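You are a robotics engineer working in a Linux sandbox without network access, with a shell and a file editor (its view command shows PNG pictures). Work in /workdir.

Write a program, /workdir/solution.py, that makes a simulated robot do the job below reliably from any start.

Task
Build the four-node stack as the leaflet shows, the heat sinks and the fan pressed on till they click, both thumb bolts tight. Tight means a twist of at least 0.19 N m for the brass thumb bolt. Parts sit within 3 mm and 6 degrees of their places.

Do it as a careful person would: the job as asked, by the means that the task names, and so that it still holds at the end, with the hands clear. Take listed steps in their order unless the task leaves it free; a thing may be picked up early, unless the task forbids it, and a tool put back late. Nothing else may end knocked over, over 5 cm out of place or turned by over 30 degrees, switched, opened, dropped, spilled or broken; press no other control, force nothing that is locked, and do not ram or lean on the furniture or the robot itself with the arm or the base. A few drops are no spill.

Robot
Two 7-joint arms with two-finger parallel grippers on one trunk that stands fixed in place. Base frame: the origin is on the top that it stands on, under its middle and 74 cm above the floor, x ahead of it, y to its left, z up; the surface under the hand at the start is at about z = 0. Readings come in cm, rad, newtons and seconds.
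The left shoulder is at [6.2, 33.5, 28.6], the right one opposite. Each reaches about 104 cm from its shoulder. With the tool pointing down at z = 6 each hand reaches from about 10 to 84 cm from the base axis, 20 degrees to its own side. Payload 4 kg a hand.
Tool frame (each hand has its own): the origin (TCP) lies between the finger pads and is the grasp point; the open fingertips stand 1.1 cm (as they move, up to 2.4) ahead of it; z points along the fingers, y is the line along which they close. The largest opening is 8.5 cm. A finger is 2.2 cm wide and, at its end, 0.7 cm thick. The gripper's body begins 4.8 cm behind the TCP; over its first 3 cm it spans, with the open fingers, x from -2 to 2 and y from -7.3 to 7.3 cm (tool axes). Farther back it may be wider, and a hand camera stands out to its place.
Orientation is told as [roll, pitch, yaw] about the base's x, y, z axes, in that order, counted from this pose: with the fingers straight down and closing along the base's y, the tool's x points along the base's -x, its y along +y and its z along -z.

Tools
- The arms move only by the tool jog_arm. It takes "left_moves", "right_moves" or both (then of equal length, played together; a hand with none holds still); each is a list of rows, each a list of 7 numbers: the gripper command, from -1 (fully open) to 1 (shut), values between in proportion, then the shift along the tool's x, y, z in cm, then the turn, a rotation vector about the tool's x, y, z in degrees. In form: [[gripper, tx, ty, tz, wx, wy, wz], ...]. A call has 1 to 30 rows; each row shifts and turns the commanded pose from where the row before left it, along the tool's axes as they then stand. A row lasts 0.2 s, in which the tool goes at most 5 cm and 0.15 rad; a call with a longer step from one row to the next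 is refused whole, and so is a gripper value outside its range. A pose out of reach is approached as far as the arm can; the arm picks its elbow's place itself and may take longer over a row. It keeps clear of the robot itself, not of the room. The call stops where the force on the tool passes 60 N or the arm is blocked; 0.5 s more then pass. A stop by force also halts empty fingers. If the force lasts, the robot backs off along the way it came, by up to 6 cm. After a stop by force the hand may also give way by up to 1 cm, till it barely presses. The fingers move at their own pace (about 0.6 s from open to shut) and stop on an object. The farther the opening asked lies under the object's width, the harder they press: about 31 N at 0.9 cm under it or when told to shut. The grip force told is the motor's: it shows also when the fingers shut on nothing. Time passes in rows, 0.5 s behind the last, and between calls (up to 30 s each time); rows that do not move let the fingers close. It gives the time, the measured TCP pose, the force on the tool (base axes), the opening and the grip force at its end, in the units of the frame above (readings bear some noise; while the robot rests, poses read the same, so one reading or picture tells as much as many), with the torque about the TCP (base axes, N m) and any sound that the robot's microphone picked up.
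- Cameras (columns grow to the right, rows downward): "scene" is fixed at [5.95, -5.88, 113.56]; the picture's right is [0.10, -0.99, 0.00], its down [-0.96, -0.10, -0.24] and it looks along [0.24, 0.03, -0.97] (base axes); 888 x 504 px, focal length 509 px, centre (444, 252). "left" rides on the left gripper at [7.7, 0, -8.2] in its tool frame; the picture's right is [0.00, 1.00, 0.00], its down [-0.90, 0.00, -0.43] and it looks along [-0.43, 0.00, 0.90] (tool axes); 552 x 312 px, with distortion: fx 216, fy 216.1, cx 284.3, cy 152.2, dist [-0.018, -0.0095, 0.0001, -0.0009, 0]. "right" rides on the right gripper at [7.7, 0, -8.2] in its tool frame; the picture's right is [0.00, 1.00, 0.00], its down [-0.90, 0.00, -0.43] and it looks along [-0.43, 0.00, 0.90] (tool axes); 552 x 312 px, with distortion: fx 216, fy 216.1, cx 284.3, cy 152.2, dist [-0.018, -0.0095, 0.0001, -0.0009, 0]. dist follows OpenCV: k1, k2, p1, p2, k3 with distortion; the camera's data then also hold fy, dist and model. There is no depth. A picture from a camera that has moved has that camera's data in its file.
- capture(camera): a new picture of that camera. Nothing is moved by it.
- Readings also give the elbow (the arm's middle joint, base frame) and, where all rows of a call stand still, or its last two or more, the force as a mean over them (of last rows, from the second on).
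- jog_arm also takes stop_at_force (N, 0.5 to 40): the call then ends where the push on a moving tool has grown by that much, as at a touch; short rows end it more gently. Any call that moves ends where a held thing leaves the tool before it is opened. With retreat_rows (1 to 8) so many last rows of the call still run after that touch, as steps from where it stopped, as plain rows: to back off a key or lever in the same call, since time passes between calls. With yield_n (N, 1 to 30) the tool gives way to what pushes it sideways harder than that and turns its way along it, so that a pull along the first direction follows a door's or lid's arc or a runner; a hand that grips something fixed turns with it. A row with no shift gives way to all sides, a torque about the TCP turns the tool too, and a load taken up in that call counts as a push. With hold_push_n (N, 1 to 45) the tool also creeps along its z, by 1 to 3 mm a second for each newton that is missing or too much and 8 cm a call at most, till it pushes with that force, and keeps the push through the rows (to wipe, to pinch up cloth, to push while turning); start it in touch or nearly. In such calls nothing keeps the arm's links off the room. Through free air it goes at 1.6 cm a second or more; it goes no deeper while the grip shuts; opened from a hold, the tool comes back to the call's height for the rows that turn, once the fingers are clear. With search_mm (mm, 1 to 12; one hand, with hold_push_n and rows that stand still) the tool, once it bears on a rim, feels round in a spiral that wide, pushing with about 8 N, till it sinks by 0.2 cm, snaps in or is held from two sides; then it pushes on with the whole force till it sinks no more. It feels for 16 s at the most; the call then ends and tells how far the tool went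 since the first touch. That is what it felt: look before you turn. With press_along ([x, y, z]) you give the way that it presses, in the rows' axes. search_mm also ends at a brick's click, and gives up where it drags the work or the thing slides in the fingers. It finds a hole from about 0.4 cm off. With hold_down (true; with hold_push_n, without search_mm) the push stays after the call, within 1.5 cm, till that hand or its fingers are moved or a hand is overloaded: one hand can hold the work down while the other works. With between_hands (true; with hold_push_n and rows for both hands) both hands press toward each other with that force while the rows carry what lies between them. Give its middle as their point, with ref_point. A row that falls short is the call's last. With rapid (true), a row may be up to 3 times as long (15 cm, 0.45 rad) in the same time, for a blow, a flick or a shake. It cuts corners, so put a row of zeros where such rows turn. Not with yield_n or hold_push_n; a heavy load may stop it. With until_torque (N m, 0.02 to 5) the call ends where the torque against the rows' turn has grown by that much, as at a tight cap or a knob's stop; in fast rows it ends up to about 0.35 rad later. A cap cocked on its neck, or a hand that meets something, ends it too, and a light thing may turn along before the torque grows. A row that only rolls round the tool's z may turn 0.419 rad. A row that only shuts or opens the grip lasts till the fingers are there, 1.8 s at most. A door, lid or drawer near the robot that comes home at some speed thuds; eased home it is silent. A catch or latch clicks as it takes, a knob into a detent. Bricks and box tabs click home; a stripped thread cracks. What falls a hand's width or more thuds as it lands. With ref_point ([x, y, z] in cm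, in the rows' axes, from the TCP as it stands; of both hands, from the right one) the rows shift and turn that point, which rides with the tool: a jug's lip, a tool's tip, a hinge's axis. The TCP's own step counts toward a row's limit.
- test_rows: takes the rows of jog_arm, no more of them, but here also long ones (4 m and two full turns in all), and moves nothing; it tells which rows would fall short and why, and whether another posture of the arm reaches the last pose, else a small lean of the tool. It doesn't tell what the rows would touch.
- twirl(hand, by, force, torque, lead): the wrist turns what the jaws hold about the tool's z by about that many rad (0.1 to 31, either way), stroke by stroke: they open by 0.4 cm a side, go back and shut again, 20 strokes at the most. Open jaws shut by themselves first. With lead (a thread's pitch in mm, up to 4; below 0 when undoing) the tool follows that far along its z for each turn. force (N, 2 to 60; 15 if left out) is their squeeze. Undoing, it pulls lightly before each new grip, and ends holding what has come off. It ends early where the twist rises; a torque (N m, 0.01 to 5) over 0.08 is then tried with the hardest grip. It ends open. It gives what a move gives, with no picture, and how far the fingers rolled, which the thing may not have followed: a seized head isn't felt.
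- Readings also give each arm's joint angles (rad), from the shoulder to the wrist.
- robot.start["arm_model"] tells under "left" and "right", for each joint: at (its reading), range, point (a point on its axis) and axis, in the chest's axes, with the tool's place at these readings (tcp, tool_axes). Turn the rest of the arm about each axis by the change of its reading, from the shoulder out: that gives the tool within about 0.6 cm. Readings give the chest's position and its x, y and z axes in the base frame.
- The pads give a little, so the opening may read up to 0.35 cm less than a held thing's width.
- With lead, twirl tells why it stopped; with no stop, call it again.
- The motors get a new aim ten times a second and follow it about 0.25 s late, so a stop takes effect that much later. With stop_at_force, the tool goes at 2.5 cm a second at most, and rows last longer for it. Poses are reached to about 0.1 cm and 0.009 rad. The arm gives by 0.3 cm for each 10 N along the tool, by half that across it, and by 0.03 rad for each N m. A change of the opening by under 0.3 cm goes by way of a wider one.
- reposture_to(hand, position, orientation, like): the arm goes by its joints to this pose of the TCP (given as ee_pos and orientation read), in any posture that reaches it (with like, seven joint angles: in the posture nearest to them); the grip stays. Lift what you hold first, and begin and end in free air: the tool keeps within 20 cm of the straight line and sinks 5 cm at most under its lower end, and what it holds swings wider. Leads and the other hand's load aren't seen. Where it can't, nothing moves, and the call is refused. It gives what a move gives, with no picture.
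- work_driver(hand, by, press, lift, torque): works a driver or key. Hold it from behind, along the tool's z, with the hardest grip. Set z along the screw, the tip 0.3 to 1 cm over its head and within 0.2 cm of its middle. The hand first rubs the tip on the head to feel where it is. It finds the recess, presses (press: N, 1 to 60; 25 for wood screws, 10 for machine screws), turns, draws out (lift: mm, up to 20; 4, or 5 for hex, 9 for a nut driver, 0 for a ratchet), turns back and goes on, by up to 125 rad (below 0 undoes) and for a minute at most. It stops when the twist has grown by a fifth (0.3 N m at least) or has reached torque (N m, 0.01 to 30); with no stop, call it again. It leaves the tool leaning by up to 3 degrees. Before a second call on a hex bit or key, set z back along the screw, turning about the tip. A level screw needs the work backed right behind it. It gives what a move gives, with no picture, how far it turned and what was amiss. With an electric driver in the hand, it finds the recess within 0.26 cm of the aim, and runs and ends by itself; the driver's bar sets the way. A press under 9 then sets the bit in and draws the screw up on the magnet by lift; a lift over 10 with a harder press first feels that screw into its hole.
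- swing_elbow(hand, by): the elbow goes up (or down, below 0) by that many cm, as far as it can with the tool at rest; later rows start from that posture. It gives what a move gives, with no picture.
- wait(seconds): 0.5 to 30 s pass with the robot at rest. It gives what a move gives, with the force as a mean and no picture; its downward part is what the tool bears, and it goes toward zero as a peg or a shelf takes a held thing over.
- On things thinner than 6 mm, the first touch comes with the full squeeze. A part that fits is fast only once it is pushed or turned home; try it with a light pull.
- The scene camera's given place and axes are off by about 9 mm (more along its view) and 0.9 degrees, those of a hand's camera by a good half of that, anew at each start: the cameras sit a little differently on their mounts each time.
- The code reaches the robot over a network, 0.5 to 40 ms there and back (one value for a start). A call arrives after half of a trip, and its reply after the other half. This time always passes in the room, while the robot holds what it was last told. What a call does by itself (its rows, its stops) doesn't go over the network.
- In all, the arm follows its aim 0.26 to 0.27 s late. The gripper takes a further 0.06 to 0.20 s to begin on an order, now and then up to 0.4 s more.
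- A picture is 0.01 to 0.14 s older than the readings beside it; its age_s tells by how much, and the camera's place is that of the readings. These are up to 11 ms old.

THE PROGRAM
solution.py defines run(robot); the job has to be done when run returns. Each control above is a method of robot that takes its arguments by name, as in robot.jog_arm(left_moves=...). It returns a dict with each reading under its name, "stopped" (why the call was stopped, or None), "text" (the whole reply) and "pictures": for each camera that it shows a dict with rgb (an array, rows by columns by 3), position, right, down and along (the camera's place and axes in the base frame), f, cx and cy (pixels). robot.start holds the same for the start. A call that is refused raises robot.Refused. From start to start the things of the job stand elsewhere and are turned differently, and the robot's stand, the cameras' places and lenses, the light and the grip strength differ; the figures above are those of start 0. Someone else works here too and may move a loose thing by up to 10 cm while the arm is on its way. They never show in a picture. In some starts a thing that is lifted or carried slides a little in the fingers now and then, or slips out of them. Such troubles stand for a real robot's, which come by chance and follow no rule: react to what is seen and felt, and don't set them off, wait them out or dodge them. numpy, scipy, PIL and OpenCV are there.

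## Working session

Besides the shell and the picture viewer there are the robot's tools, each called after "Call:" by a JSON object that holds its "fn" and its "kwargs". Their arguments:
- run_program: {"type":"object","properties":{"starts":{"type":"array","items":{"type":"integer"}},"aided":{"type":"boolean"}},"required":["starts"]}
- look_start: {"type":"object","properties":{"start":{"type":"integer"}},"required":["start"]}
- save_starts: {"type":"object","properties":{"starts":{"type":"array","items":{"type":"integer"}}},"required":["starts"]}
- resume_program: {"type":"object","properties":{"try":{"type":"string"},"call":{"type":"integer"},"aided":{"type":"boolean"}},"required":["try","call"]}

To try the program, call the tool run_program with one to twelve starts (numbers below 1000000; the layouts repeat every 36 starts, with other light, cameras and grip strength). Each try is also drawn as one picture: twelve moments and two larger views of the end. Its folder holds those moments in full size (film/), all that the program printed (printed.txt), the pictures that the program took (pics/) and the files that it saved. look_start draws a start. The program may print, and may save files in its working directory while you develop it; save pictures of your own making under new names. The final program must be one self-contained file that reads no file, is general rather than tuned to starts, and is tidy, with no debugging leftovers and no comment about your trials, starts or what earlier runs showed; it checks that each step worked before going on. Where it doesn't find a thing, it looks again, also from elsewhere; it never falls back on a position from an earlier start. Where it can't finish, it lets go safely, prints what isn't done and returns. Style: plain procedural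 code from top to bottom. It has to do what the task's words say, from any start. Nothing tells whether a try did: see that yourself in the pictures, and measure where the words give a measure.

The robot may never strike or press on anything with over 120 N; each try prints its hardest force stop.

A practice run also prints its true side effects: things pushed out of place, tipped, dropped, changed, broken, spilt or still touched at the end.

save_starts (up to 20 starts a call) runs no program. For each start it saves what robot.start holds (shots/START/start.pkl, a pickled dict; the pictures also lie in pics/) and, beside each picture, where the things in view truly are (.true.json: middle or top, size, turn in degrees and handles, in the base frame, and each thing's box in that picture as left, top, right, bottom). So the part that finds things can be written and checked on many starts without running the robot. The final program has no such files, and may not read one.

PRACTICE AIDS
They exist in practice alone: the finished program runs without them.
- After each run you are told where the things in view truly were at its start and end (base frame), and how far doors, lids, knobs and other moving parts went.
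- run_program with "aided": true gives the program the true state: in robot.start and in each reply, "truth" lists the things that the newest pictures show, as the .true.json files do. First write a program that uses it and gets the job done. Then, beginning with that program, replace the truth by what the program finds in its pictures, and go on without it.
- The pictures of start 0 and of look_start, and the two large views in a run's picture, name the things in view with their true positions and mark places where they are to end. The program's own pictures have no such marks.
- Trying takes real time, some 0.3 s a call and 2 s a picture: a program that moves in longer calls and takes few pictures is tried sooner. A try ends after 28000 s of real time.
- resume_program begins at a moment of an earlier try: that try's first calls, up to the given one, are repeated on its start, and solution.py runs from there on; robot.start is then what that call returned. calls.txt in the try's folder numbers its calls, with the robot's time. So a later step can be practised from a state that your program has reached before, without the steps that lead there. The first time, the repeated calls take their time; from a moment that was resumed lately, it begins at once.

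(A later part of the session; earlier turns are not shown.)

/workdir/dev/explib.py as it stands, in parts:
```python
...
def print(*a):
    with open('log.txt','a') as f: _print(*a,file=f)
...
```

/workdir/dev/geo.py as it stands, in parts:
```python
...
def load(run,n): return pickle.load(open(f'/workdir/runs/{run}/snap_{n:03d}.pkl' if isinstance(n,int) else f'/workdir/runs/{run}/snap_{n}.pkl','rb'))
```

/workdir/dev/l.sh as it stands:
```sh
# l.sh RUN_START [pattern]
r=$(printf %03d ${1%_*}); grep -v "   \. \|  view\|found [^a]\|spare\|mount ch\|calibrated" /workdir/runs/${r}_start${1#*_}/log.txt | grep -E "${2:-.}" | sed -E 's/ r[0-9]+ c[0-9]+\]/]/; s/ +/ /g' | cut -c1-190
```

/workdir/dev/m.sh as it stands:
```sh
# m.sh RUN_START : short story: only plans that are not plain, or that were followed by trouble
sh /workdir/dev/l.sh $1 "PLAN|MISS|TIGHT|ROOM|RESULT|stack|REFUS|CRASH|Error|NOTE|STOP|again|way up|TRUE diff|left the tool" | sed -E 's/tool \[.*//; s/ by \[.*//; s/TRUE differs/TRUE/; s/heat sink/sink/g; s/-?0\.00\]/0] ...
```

Call:
{"fn": "resume_program", "kwargs": {"try": "025_start84", "call": 559, "aided": true}}

```text
start 84: the program ran to its end; ended at 1400 s after 59 calls; force stops 0; side effects: none; picture: runs/026_start84/film.png
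truly, at the start (base frame, cm): stack base middle [23.0, -14.6, 1.0], turned -89.0 degrees; blue deck middle [37.5, 17.8, 1.7], turned -91.0 degrees; node board middle [17.1, -28.9, 2.4], turned 103.0 degrees; silver drive middle [60.0, -42.4, 1.1], turned -155.0 degrees; green deck middle [14.8, 1.9, 1.7], turned -101.0 degrees; node board middle [15.6, -42.5, 2.0], turned -150.0 degrees; silver drive middle [42.0, -28.5, 1.6], turned 1.0 degrees; yellow deck middle [22.7, 17.0, 1.7], turned -93.0 degrees; node board middle [30.4, -28.0, 2.1], turned 23.0 degrees; silver drive middle [35.4, -37.9, 0.6], turned 94.0 degrees; red deck middle [33.8, 0.7, 1.7], turned -92.0 degrees; node board middle [38.3, -49.6, 2.0], turned -110.0 degrees; silver drive middle [58.3, -53.2, 1.1], turned 35.0 degrees; white roof middle [41.2, -14.6, 0.6], turned -94.0 degrees; black heat sink middle [61.3, -47.7, 0.7], turned -86.0 degrees; black heat sink middle [20.1, -53.1, 0.7], turned 96.0 degrees
truly, at the end (base frame, cm): stack base middle [23.0, -14.6, 1.0], turned -89.0 degrees; blue deck middle [23.0, -14.6, 3.1], turned -89.0 degrees; green deck middle [23.1, -14.7, 5.9], turned -89.0 degrees; node board middle [15.6, -42.5, 2.0], turned -150.0 degrees; yellow deck middle [23.1, -14.7, 8.7], turned -89.0 degrees; red deck middle [23.1, -14.7, 11.5], turned -89.0 degrees; node board middle [21.4, -14.8, 8.6], turned -89.0 degrees; white roof middle [40.7, -17.7, 0.6], turned -89.0 degrees; black heat sink middle [20.1, -53.1, 0.7], turned 96.0 degrees; black heat sink middle [21.4, -13.5, 8.8], turned 91.0 degrees; roof fan middle [55.6, 19.4, 1.0], turned 35.0 degrees; brass thumb bolt middle [48.9, -44.6, 7.8], turned -93.0 degrees; brass thumb bolt middle [48.5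, -49.7, 7.8], turned -93.0 degrees
Not done: fit the blue deck, fit the board, fit the drive, fit the heat sink, fit the green deck, fit the board, fit the drive, fit the heat sink, fit the yellow deck, fit the board, fit the drive, fit the heat sink, fit the red deck, fit the board, fit the drive, fit the heat sink, fit the roof, fit the fan, fit the bolt, fit the bolt, tighten a bolt, tighten a bolt
```

Call:
{"fn": "resume_program", "kwargs": {"try": "025_start78", "call": 663}}

```text
start 78: the program ran to its end; ended at 1454 s after 28 calls; force stops 0; side effects: none; picture: runs/027_start78/film.png
truly, at the start (base frame, cm): stack base middle [24.6, -5.4, 1.0], turned -92.0 degrees; blue deck middle [41.9, 26.5, 1.7], turned -85.0 degrees; node board middle [28.2, -44.1, 0.8], turned 3.0 degrees; silver drive middle [47.6, -43.2, 1.1], turned -66.0 degrees; green deck middle [23.4, 10.2, 1.7], turned -102.0 degrees; node board middle [16.6, -28.9, 0.8], turned -111.0 degrees; silver drive middle [62.7, -33.1, 1.1], turned 179.0 degrees; yellow deck middle [23.6, 26.0, 1.7], turned -24.0 degrees; node board middle [37.0, -5.3, 1.8], turned 95.0 degrees; silver drive middle [47.8, -22.1, 1.6], turned 0.0 degrees; red deck middle [43.3, 11.6, 1.7], turned -92.0 degrees; node board middle [65.0, -40.7, 0.8], turned -179.0 degrees; silver drive middle [47.7, -26.1, 1.6], turned 0.0 degrees; white roof middle [41.8, -4.5, 0.6], turned -92.0 degrees; black heat sink middle [42.2, -39.9, 0.7], turned 24.0 degrees; black heat sink middle [39.0, -47.7, 0.7], turned -6.0 degrees
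truly, at the end (base frame, cm): stack base middle [24.6, -5.4, 1.0], turned -92.0 degrees; blue deck middle [24.7, -5.4, 3.1], turned -92.0 degrees; node board middle [23.0, -5.5, 8.6], turned -92.0 degrees; silver drive middle [28.6, -5.6, 8.4], turned 88.0 degrees; green deck middle [24.7, -5.5, 5.9], turned -92.0 degrees; silver drive middle [28.6, -5.7, 11.2], turned -92.0 degrees; yellow deck middle [24.7, -5.5, 8.7], turned -92.0 degrees; node board middle [23.0, -5.5, 3.0], turned -92.0 degrees; silver drive middle [28.6, -5.6, 2.8], turned 88.0 degrees; red deck middle [24.7, -5.5, 11.5], turned -92.0 degrees; node board middle [23.0, -5.5, 5.8], turned -92.0 degrees; silver drive middle [28.6, -5.7, 5.6], turned -92.0 degrees; white roof middle [24.8, -5.5, 13.2], turned -92.0 degrees; black heat sink middle [23.0, -4.2, 3.2], turned -91.0 degrees; black heat sink middle [23.1, -4.3, 8.8], turned -92.0 degrees; black heat sink middle [23.1, -4.3, 11.6], turned -92.0 degrees
Not done: fit the blue deck, fit the board, fit the drive, fit the heat sink, fit the green deck, fit the board, fit the drive, fit the heat sink, fit the yellow deck, fit the board, fit the drive, fit the heat sink, fit the red deck, fit the board, fit the drive, fit the heat sink, fit the roof, fit the fan, fit the bolt, fit the bolt, tighten a bolt, tighten a bolt
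```

Call:
{"fn": "resume_program", "kwargs": {"try": "025_start129", "call": 827}}

```text
start 129: the program ran to its end; ended at 1847 s after 32 calls; force stops 0; side effects: none; picture: runs/028_start129/film.png
truly, at the start (base frame, cm): stack base middle [24.6, -18.5, 1.0], turned -94.0 degrees; blue deck middle [35.5, 11.6, 1.7], turned -88.0 degrees; silver drive middle [41.9, -29.2, 1.6], turned -1.0 degrees; green deck middle [18.7, -2.6, 1.7], turned -89.0 degrees; silver drive middle [61.9, -43.7, 1.1], turned 163.0 degrees; yellow deck middle [17.2, 12.2, 1.7], turned -93.0 degrees; node board middle [23.8, -33.7, 2.4], turned -23.0 degrees; silver drive middle [41.7, -37.2, 1.6], turned -1.0 degrees; red deck middle [39.6, -4.8, 1.7], turned 84.0 degrees; node board middle [11.9, -19.3, 0.8], turned 71.0 degrees; silver drive middle [63.8, -49.8, 1.1], turned -137.0 degrees; white roof middle [39.4, -19.8, 0.6], turned -5.0 degrees; black heat sink middle [39.2, -62.7, 0.7], turned 151.0 degrees; black heat sink middle [54.9, -49.7, 0.7], turned 44.0 degrees; black heat sink middle [26.3, -58.1, 0.7], turned -40.0 degrees; black heat sink middle [52.0, -55.8, 0.7], turned -30.0 degrees
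truly, at the end (base frame, cm): stack base middle [24.6, -18.5, 1.0], turned -94.0 degrees; blue deck middle [24.6, -18.6, 3.1], turned -94.0 degrees; node board middle [22.9, -18.5, 8.6], turned -94.0 degrees; green deck middle [24.5, -18.6, 5.9], turned -94.0 degrees; node board middle [22.8, -18.6, 11.4], turned -95.0 degrees; yellow deck middle [24.5, -18.6, 8.7], turned -95.0 degrees; node board middle [22.9, -18.5, 3.0], turned -94.0 degrees; red deck middle [24.5, -18.6, 11.5], turned -95.0 degrees; node board middle [22.8, -18.5, 5.8], turned -94.0 degrees; white roof middle [24.5, -18.7, 13.2], turned -95.0 degrees; black heat sink middle [22.9, -17.4, 11.6], turned 85.0 degrees; roof fan middle [24.5, -18.7, 13.9], turned -4.0 degrees; brass thumb bolt middle [40.2, -48.3, 7.8], turned -79.0 degrees; brass thumb bolt middle [41.1, -53.3, 7.8], turned -79.0 degrees
Not done: fit the blue deck, fit the board, fit the drive, fit the heat sink, fit the green deck, fit the board, fit the drive, fit the heat sink, fit the yellow deck, fit the board, fit the drive, fit the heat sink, fit the red deck, fit the board, fit the drive, fit the heat sink, fit the roof, fit the fan, fit the bolt, fit the bolt, tighten a bolt, tighten a bolt
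```

```bash
cd /workdir && for r in 26_84 27_78 28_129; do echo == $r; sh dev/m.sh $r 140; done; grep -c snap runs/028*/log.txt
```

```text
== 26_84
[0] NOTE case 025_start84
[9]   ag red deck 13 0.52 [40.34 -12.38 3.48] y-98 tilt 174.7
[9] PLAN red deck detour right 19.7 [40.34 -12.38 3.48] y-98 tilt 174.7 to [31.10 7.79 5.30] y-34 tilt 62.0 SLANT 
[35]   ag red deck 13 0.44 [32.11 6.74 0] y-39
[35] PLAN red deck seat left 0.4 [32.11 6.74 0] y-39 
[56] NOTE installed True
[58] RESULT ['fit the blue deck', 'fit the board', 'fit the drive', 'fit the sink', 'fit the green deck', 'fit the board', 'fit the drive', 
== 27_78
[0] NOTE case 025_start78
[9]   ag bolt 13 0.47 [54.61 -38.63 0.50] y-0 tilt 0.1
[9] PLAN bolt seat right 0.5 [54.61 -38.63 0.50] y-0 tilt 0.1 
[26] NOTE installed True
[28] RESULT ['fit the blue deck', 'fit the board', 'fit the drive', 'fit the sink', 'fit the green deck', 'fit the board', 'fit the drive', 
== 28_129
[0] NOTE case 025_start129
[9]   ag fan 13 0.39 [24.50 -18.69 14.99] y-94 tilt 179.7
[15] way up fan 0.0 1.40
[15] PLAN fan seat left 1.2 [24.51 -18.69 12.99] y85 tilt 0.3 
[30] NOTE installed True
[32] RESULT ['fit the blue deck', 'fit the board', 'fit the drive', 'fit the sink', 'fit the green deck', 'fit the board', 'fit the drive', 
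1
```

```bash
cd /workdir && grep -h "ROOM" runs/02[2-5]*/log.txt | grep -v "30 None" | cut -c1-120; grep -h "NOTE moved base" runs/02[2-5]*/log.txt | cut -c1-160; ls viz | head -80; grep -v "#DEV$" src/*.py -h | awk 'length>120' | wc -l; grep -v "#DEV$" src/*.py | awk -F: '{l=$0; sub(/^[^:]*:/,"",l); if(length(l)>120) print substr($1,5,3), length(l), l}'
```

```text
[74 140s r191 c61] ROOM 32.0 16.170508962418378 [5.94 1.05 0.  ]
[94 191s r234 c76] ROOM 32.0 13.243732724345591 [ 3.04 -0.54  0.  ]
[113 246s r284 c90] ROOM 32.0 11.048666752243491 [1.43 3.94 0.  ]
[53 70s r364 c77] ROOM 32.0 10.042735943773994 [4.33 0.   0.  ]
[54 70s r366 c69] ROOM 32.0 16.31035645133546 [6.11 1.08 0.  ]
[73 139s r503 c90] ROOM 32.0 12.243248310678743 [2.1  3.64 0.  ]
[70 128s r390 c78] NOTE moved base 0.54 [25.51 -28.76 0.00] yaw -86.0 tilt 0.0 [27.88 -28.81 0.00] yaw -85.7 tilt 0.0
[73 139s r449 c70] NOTE moved base 0.56 [21.03 -22.09 0.00] yaw 70.3 tilt 0.0 [24.27 -21.93 0.00] yaw 74.8 tilt 0.0
[91 199s r566 c91] NOTE moved base 0.5 [24.27 -21.91 0.00] yaw 74.9 tilt 0.0 [25.06 -19.81 0.00] yaw 72.4 tilt 0.0
a.jpg
a.png
b.jpg
l.jpg
leaf.png
m0.jpg
m1.jpg
m2.jpg
m3.jpg
m4.jpg
m5.jpg
47
20_ 128     return block(-5.25, -4.45, 0.8, 0.8, height, height + 0.6, paint) + block(5.25, 4.45, 0.5, 0.5, height, height + 0.6, paint)
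20_ 122         blocks = block(0, 0, 12, 10.4, 0, 0.3, paint) + corner_posts(DECK_HEIGHT, paint) + corner_pins(DECK_HEIGHT, paint)
20_ 123     for part in ((-1.2, 0, 2.4, 1.8, 0.16, 0.34), (3.4, -1.82, 1.9, 1.46, 0.16, 1.66), (3.4, -0.03, 1.9, 1.45, 0.16, 1.66),
20_ 131                  (3.4, 1.86, 1.9, 1.58, 0.16, 1.51), (-2.8, -2.45, 0.78, 0.63, 0.16, 0.42), (-1.2, -2.45, 0.78, 0.63, 0.16, 0.42)):
20_ 125     blocks = block(0, 0, 12, 10.4, 0, 0.3, "white") + corner_posts(1.0, "white") + block(0, 0, 5.68, 5.68, 0.3, 1.1, "white")
20_ 124     MODELS["bolt"]["hull"] = solids_of(block(0, 0, 0.6, 0.6, 0, KNOB_BOTTOM) + block(0, 0, 2.4, 2.4, KNOB_BOTTOM, KNOB_TOP))
40_ 135     cost += 3 * abs(np.arccos(np.clip(sights @ facing, -1, 1)) - slant) + 0.6 * abs(joints - reading(hand, "joint angles")).max(axis=1)
45_ 123                 pairs += [(first, second, pair) for pair in rays[(abs(miss) < 0.06) & near & (abs(points[:, 2] - 8) < 12)]]
45_ 128         step = least_squares(lambda x: np.r_[crossings(first, second, rays, nudge(x))[0], x[:3] * [0.002, 0.002, 0.0005]], step,
50_ 128     return np.mean((values - values.mean()) * (pattern - pattern.mean())) / np.hypot(values.std(), 0.1) / (pattern.std() + 1e-6)
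50_ 125     matches = [(correlation(values[seen], bare[seen]), weight) for values, seen, weight in drive_sides(pose, views, screens)]
50_ 134         reach, most, widths = (10, 900 // max(len(views), 1), (2, 1.5, 1.2, 1, 0.8, 0.8)) if trials > 1 else (4, 600, (0.9, 0.7, 0.6))
50_ 125             weight = (weight * 900.0 * max(eye[2] - z, 0) / np.einsum("ijk,ijk->ij", sight, sight) ** 1.5).astype(np.float32)
50_ 121                     total[:len(layers), margin - i:margin - i + rows, margin - j:margin - j + columns] += weight * layers
55_ 124     return spaced(0, period or MODELS[kind]["period"], min(np.degrees(0.5 / np.hypot(*MODELS[kind]["hull"][0, 12:14])), 15))
55_ 122         cv2.fillConvexPoly(mask, cv2.convexHull(np.round((corners - field["low"]) / CELL)[:, [1, 0]].astype(np.int32)), 1)
55_ 122             poses += [thing["pose"] @ shift(0, y, 0.5) for thing in others if thing["kind"] == "rack" for y in RACK_SLOTS]
55_ 125         sums, weights = sums + (seen * np.clip(signs + [around - white], -0.1, 0.25)).sum(axis=2), weights + seen.sum(axis=1)
55_ 124         THINGS.append({"kind": "leaflet", "pose": ranked("leaflet", tries, views, thing_solids([]))[0][1], "seated": False})
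55_ 123     """1 for a pose in which a thing lies flat on the bench or is propped up by others, less for one that it can't keep."""
55_ 123         if score > (0.9 if kind in SMALL_PARTS else 0.6) * sure_score(kind) and not same_pose(kind, pose, before, 0.25, 3):
55_ 122     """Searches around a thing's last known pose, then farther out, then close by the best find; tells if it was found."""
55_ 124     certain = [one for one in of_kind(kind) if one["seated"] or not one["tumbled"] or one["score"] > 1.2 * sure_score(kind)]
60_ 128         deck += grasps_on(DECKS[0], post @ from_below, 1.5, 1.5, -0.3, [-3.25, -3.0], 3, (-1.4, -1, 1, 1.4), (-62, -56, 56, 62))
60_ 125         MODELS[kind]["grasps"] = [dict(grasp, pose=twin @ grasp["pose"]) for twin in twins(kind, straight) for grasp in some]
60_ 126         MODELS["drive"]["grasps"] += grasps_on("drive", shift(0, 0, 1.1) @ turn(0, side), 2.2, 7, 0.55, [-0.4], 1, (0, -2, 2))
60_ 122     knobs = [solids_of([np.tile(middle("bolt", one["pose"]), 2)], radius=1.25) for one in others if one["kind"] == "bolt"]
60_ 128     cost = 12 * (0.4 - near) ** 2 + 0.8 * (2.0 - far) + (lean / 42) ** 2 + 3 * np.maximum(0.3 - slack, 0) + abs(joints[0, :, 2])
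60_ 121         costs += own + miss_costs(picks) + 3 * abs(yaws) + 6 * abs(rolls) + (2 + 6 * abs(yaws)) * abs(slides) + slant / 2
60_ 127         widths, costs, starts = map(np.array, zip(*[(pick["grasp"]["width"], pick["cost"], pick["posture"]) for pick in mine]))
60_ 121         holes = [hole for hole in holes if all(one is thing or distance(hole, one["pose"]) > 1 for one in of_kind(kind))]
60_ 122                       enumerate(RANDOM.uniform([10, side + 8, 0], [STATE["back wall"] - 24, side + 82, 360], (3000, 3)))])
60_ 126                    for poses, others in ((tools, standing()), ((tools + ends) / 2, standing(thing)), (ends, standing(thing)))]
60_ 128         choices = np.clip(np.repeat(choices[order], 10, axis=0) + RANDOM.normal(0, scatter, (100, 5)) * (high - low), low, high)
60_ 124         space = clearance(placed(MODELS[kind]["hull"], [shift(*way * run + [0, 0, 0.1]) @ here for run in runs]), room, 0.5)
60_ 122         later = {length: supposing(thing, shift(*way * length) @ here, onward) + 0.15 * length for length in free if some}
60_ 131             plan["cost"] += min(cost + 5 * (length > plan["length"]) for length, cost in later.items() if length >= plan["length"])
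60_ 121                 plans.append({"hand": hand, "tool": tools[first], "posture": joints[first], "angle": 10 * (last - first),
60_ 126     return sum(cheapest(plan_strokes(base["pose"] @ shift(*hole, height), of_kind("leaflet")))["cost"] for hole in BOLT_HOLES)
60_ 124     """Ways to bring parts of a kind nearer to their seat (straight there, by a free spot or by a push) and others aside."""
60_ 122         plans += [plan for thing in things if rise_of(thing["kind"], thing["pose"]) == USUAL_RISE and pick_cost(thing) > 9
60_ 123     strays = [thing for thing in loose if overlaps(thing["kind"], thing["pose"], column, 0) and thing.get("misses", 0) < 4]
70_ 121     """Brings the fingers down beside a thing, after a last look that it is still there; tells whether they got there."""
70_ 123     slid, slid_score = max((fit(kind, shift(0, 0, -drop) @ load["pose"], [view], thing_solids([]), wide, pads, (30, 10, 1))
70_ 125     """Where the next part has to go. Plates are set halfway toward the stack's axis, so that the bolt holes stay in line."""
80_ 126         plans = [plan for plan in plan_push(STACK[0], (1.5, 3, 4.5), stroke_cost) if plan["cost"] < cost] if cost > 14 else []
80_ 132     fits = [fit("bolt", shift(0, 0, rise) @ hole, [view], screens_for(bolt), spread, rounds=(10, 1)) for rise in (0, THREAD_LENGTH)]
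```

```bash
cd /workdir && cat src/45_calibrate.py; head -5 src/55_search.py
```

```text
def crossings(first, second, rays, mount):
    """For pairs of camera poses and rays: by what angle the rays miss each other, and where they cross."""
    first, second = first @ mount, second @ mount
    a = np.einsum("...ij,...j->...i", first[..., :3, :3], rays[:, 0])
    b = np.einsum("...ij,...j->...i", second[..., :3, :3], rays[:, 1])
    base, normal = second[..., :3, 3] - first[..., :3, 3], np.cross(a, b)
    square = (normal ** 2).sum(axis=1) + 1e-12
    range_a, range_b = [(np.cross(base, ray) * normal).sum(axis=1) / square for ray in (b, a)]
    miss = (unit(normal) * base).sum(axis=1) / np.hypot(range_a, range_b)
    return miss, first[..., :3, 3] + a * range_a[:, None]


def calibrate_by_features(hand, views):
    """Finds how the camera sits on the hand from spots that show in two pictures."""
    views = [view for view in views if view["hand"] == hand]
    sift, features = cv2.SIFT_create(contrastThreshold=0.02, enable_precise_upscale=True), []
    for view in views:
        spots, looks = sift.detectAndCompute(cv2.cvtColor(view["rgb"], cv2.COLOR_RGB2GRAY), open_pixels(view))
        small = [i for i, spot in enumerate(spots) if spot.size < 9]
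        if len(small) > 9:
            features.append((view["given"], to_rays(view, [spots[i].pt for i in small]), np.sqrt(looks[small])))
    pairs = []
    for i, (first, first_rays, first_looks) in enumerate(features):
        for second, second_rays, second_looks in features[:i]:
            matches = cv2.BFMatcher().knnMatch(first_looks, second_looks, k=2)
            rays = np.array([(first_rays[best.queryIdx], second_rays[best.trainIdx])
                             for best, runner_up in matches if best.distance < 0.8 * runner_up.distance])
            if len(rays) and distance(first, second) > 4:
                miss, points = crossings(first, second, rays, np.eye(4))
                near = np.linalg.norm(points - first[:3, 3], axis=1) < 70
                pairs += [(first, second, pair) for pair in rays[(abs(miss) < 0.06) & near & (abs(points[:, 2] - 8) < 12)]]
    if len(pairs) < 20:
        return
    first, second, rays = map(np.array, zip(*pairs))
    step = np.zeros(6)
    for scale in (0.02, 0.005, 0.0015):
        step = least_squares(lambda x: np.r_[crossings(first, second, rays, nudge(x))[0], x[:3] * [0.002, 0.002, 0.0005]], step,
                             loss="cauchy", f_scale=scale, x_scale=[1, 1, 1, 0.03, 0.03, 0.03]).x
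    ARMS[hand]["mount"] = nudge(step)
    miss = crossings(first, second, rays, nudge(step))[0]  #DEV
    LOG("calibrated", hand, len(pairs), (abs(miss) < 0.003).sum(), step[:3], np.degrees(step[3:]))  #DEV


def laid(kind, rotation):
    """The pose in which a turned thing just touches the bench, with its middle over the origin."""
    solids = placed(MODELS[kind]["hull" if kind == "bolt" else "solids"], rotation)[0]
```

View /workdir/viz/leaf.png

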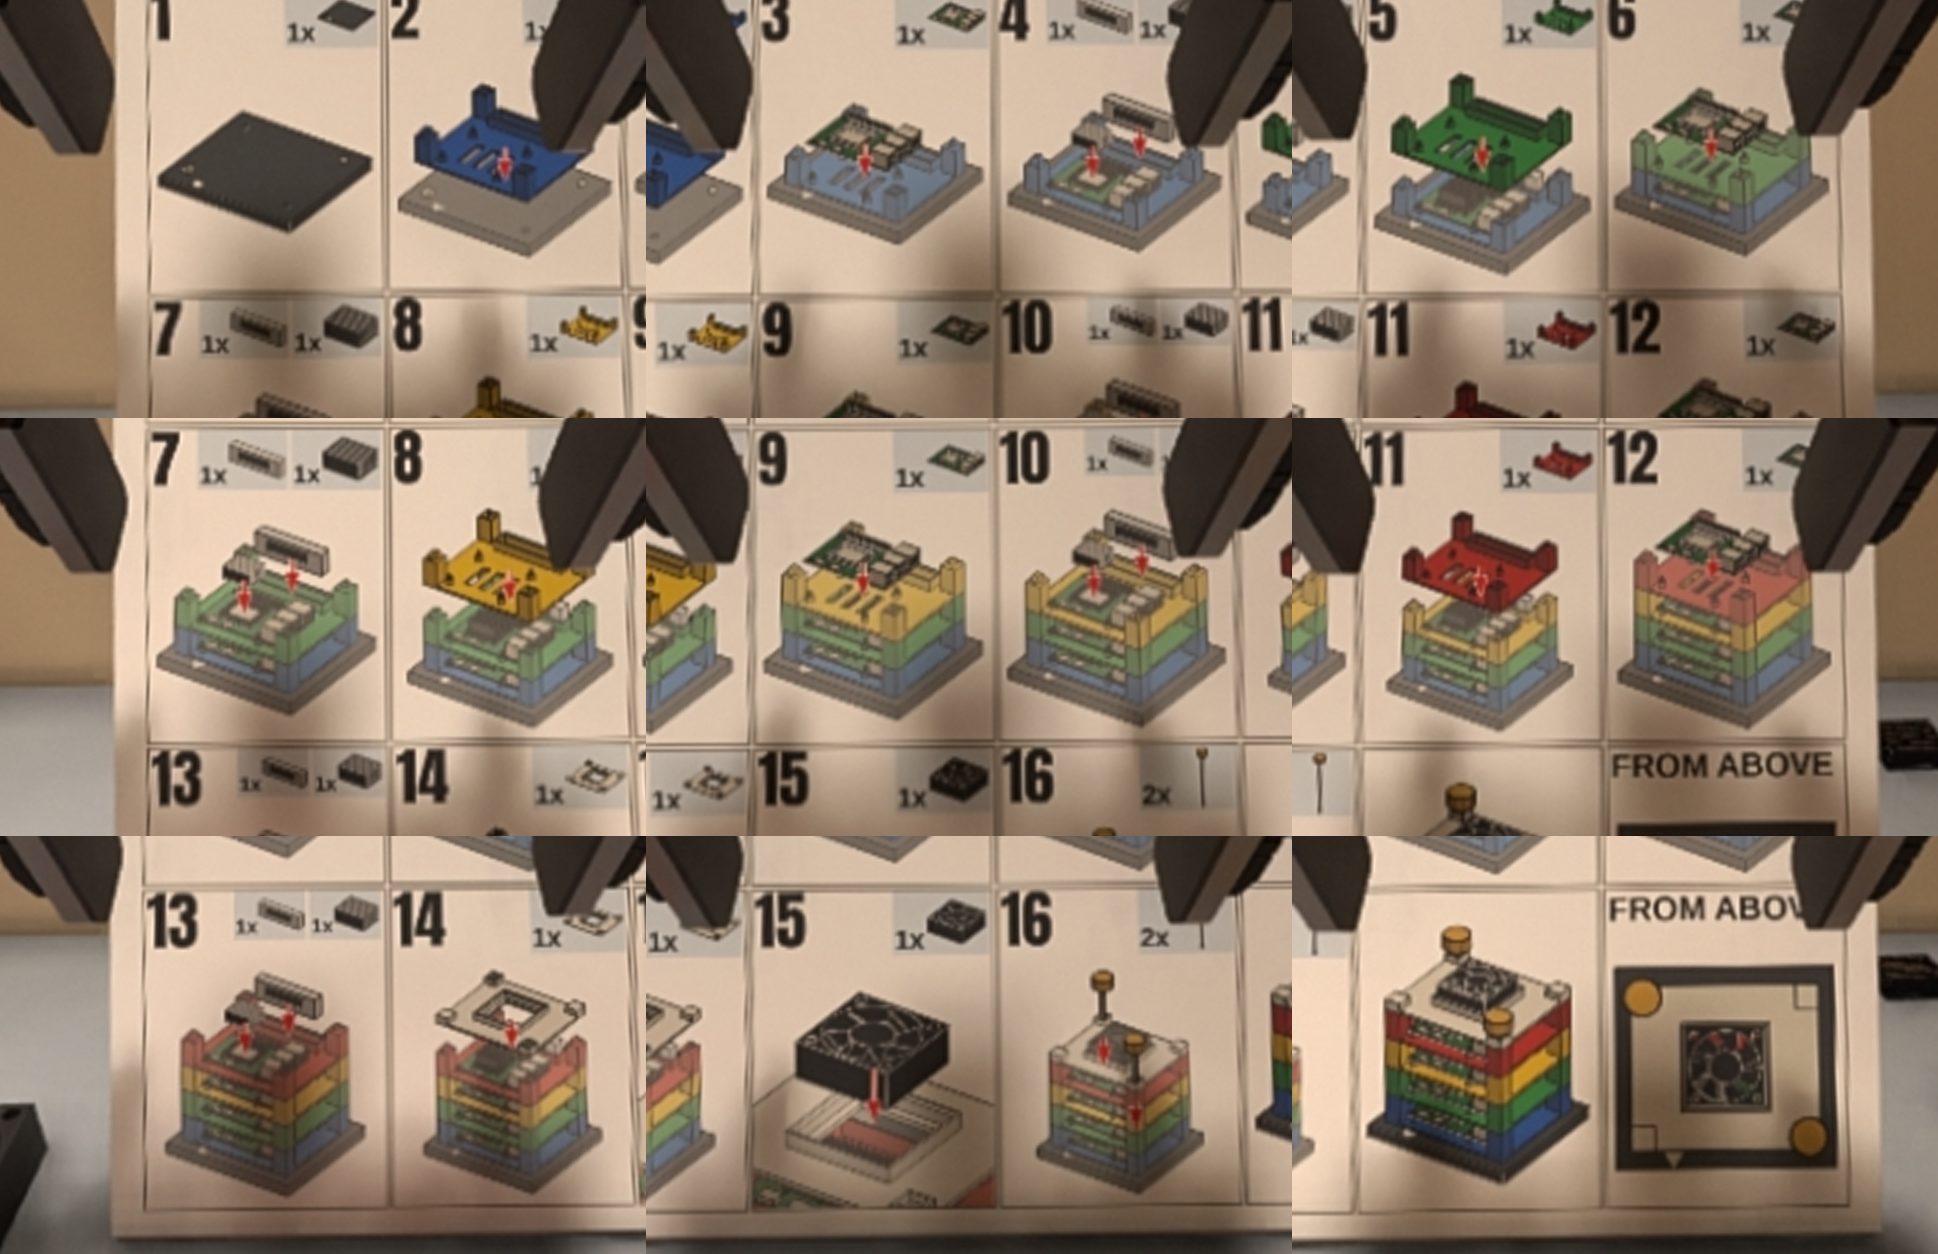

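```bash
cd /workdir && grep -l "ROOM 32" runs/02[2-5]*/log.txt; grep -h "ROOM" runs/024_start82/log.txt runs/025_start106/log.txt | cut -c1-120; grep -h "ROOM" runs/02[2-5]*/log.txt | awk '{printf "%.1f ", $6}'; python - <<'E'
import json
d=json.load(open('/workdir/shots/10/pics/000_scene.true.json'))
print(d.keys()); print(d['things'][0]); print([t['name'] for t in d['things']])
E
```

```text
runs/022_start70/log.txt
runs/024_start82/log.txt
runs/025_start106/log.txt
[53 70s r364 c77] ROOM 32.0 10.042735943773994 [4.33 0.   0.  ]
[70 128s r390 c78] ROOM 5.039425975905124 30 None
[54 70s r366 c69] ROOM 32.0 16.31035645133546 [6.11 1.08 0.  ]
[73 139s r503 c90] ROOM 32.0 12.243248310678743 [2.1  3.64 0.  ]
[91 199s r566 c92] ROOM 7.171239428308504 30 None
4.0 4.0 5.2 6.8 4.0 32.0 32.0 32.0 4.0 4.4 4.0 4.0 4.0 4.0 4.0 4.0 4.0 4.0 4.0 5.2 4.0 4.0 32.0 5.0 6.8 4.0 4.0 32.0 32.0 7.2 6.8 4.0 4.0 4.0 4.0 4.0 4.0 4.6 4.4 5.2 4.0 dict_keys(['time_s', 'things'])
{'name': 'stack base', 'centre': [25.5, -28.8, 1.0], 'size': [14.0, 12.8, 2.0], 'yaw': -86.0, 'tilt': 0, 'foot_top_z': [0.0, 2.1], 'box': [435, 236, 507, 302]}
['stack base', 'blue deck', 'node board', 'silver drive', 'green deck', 'node board', 'silver drive', 'yellow deck', 'node board', 'silver drive', 'red deck', 'node board', 'silver drive', 'white roof', 'black heat sink', 'black heat sink']
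```

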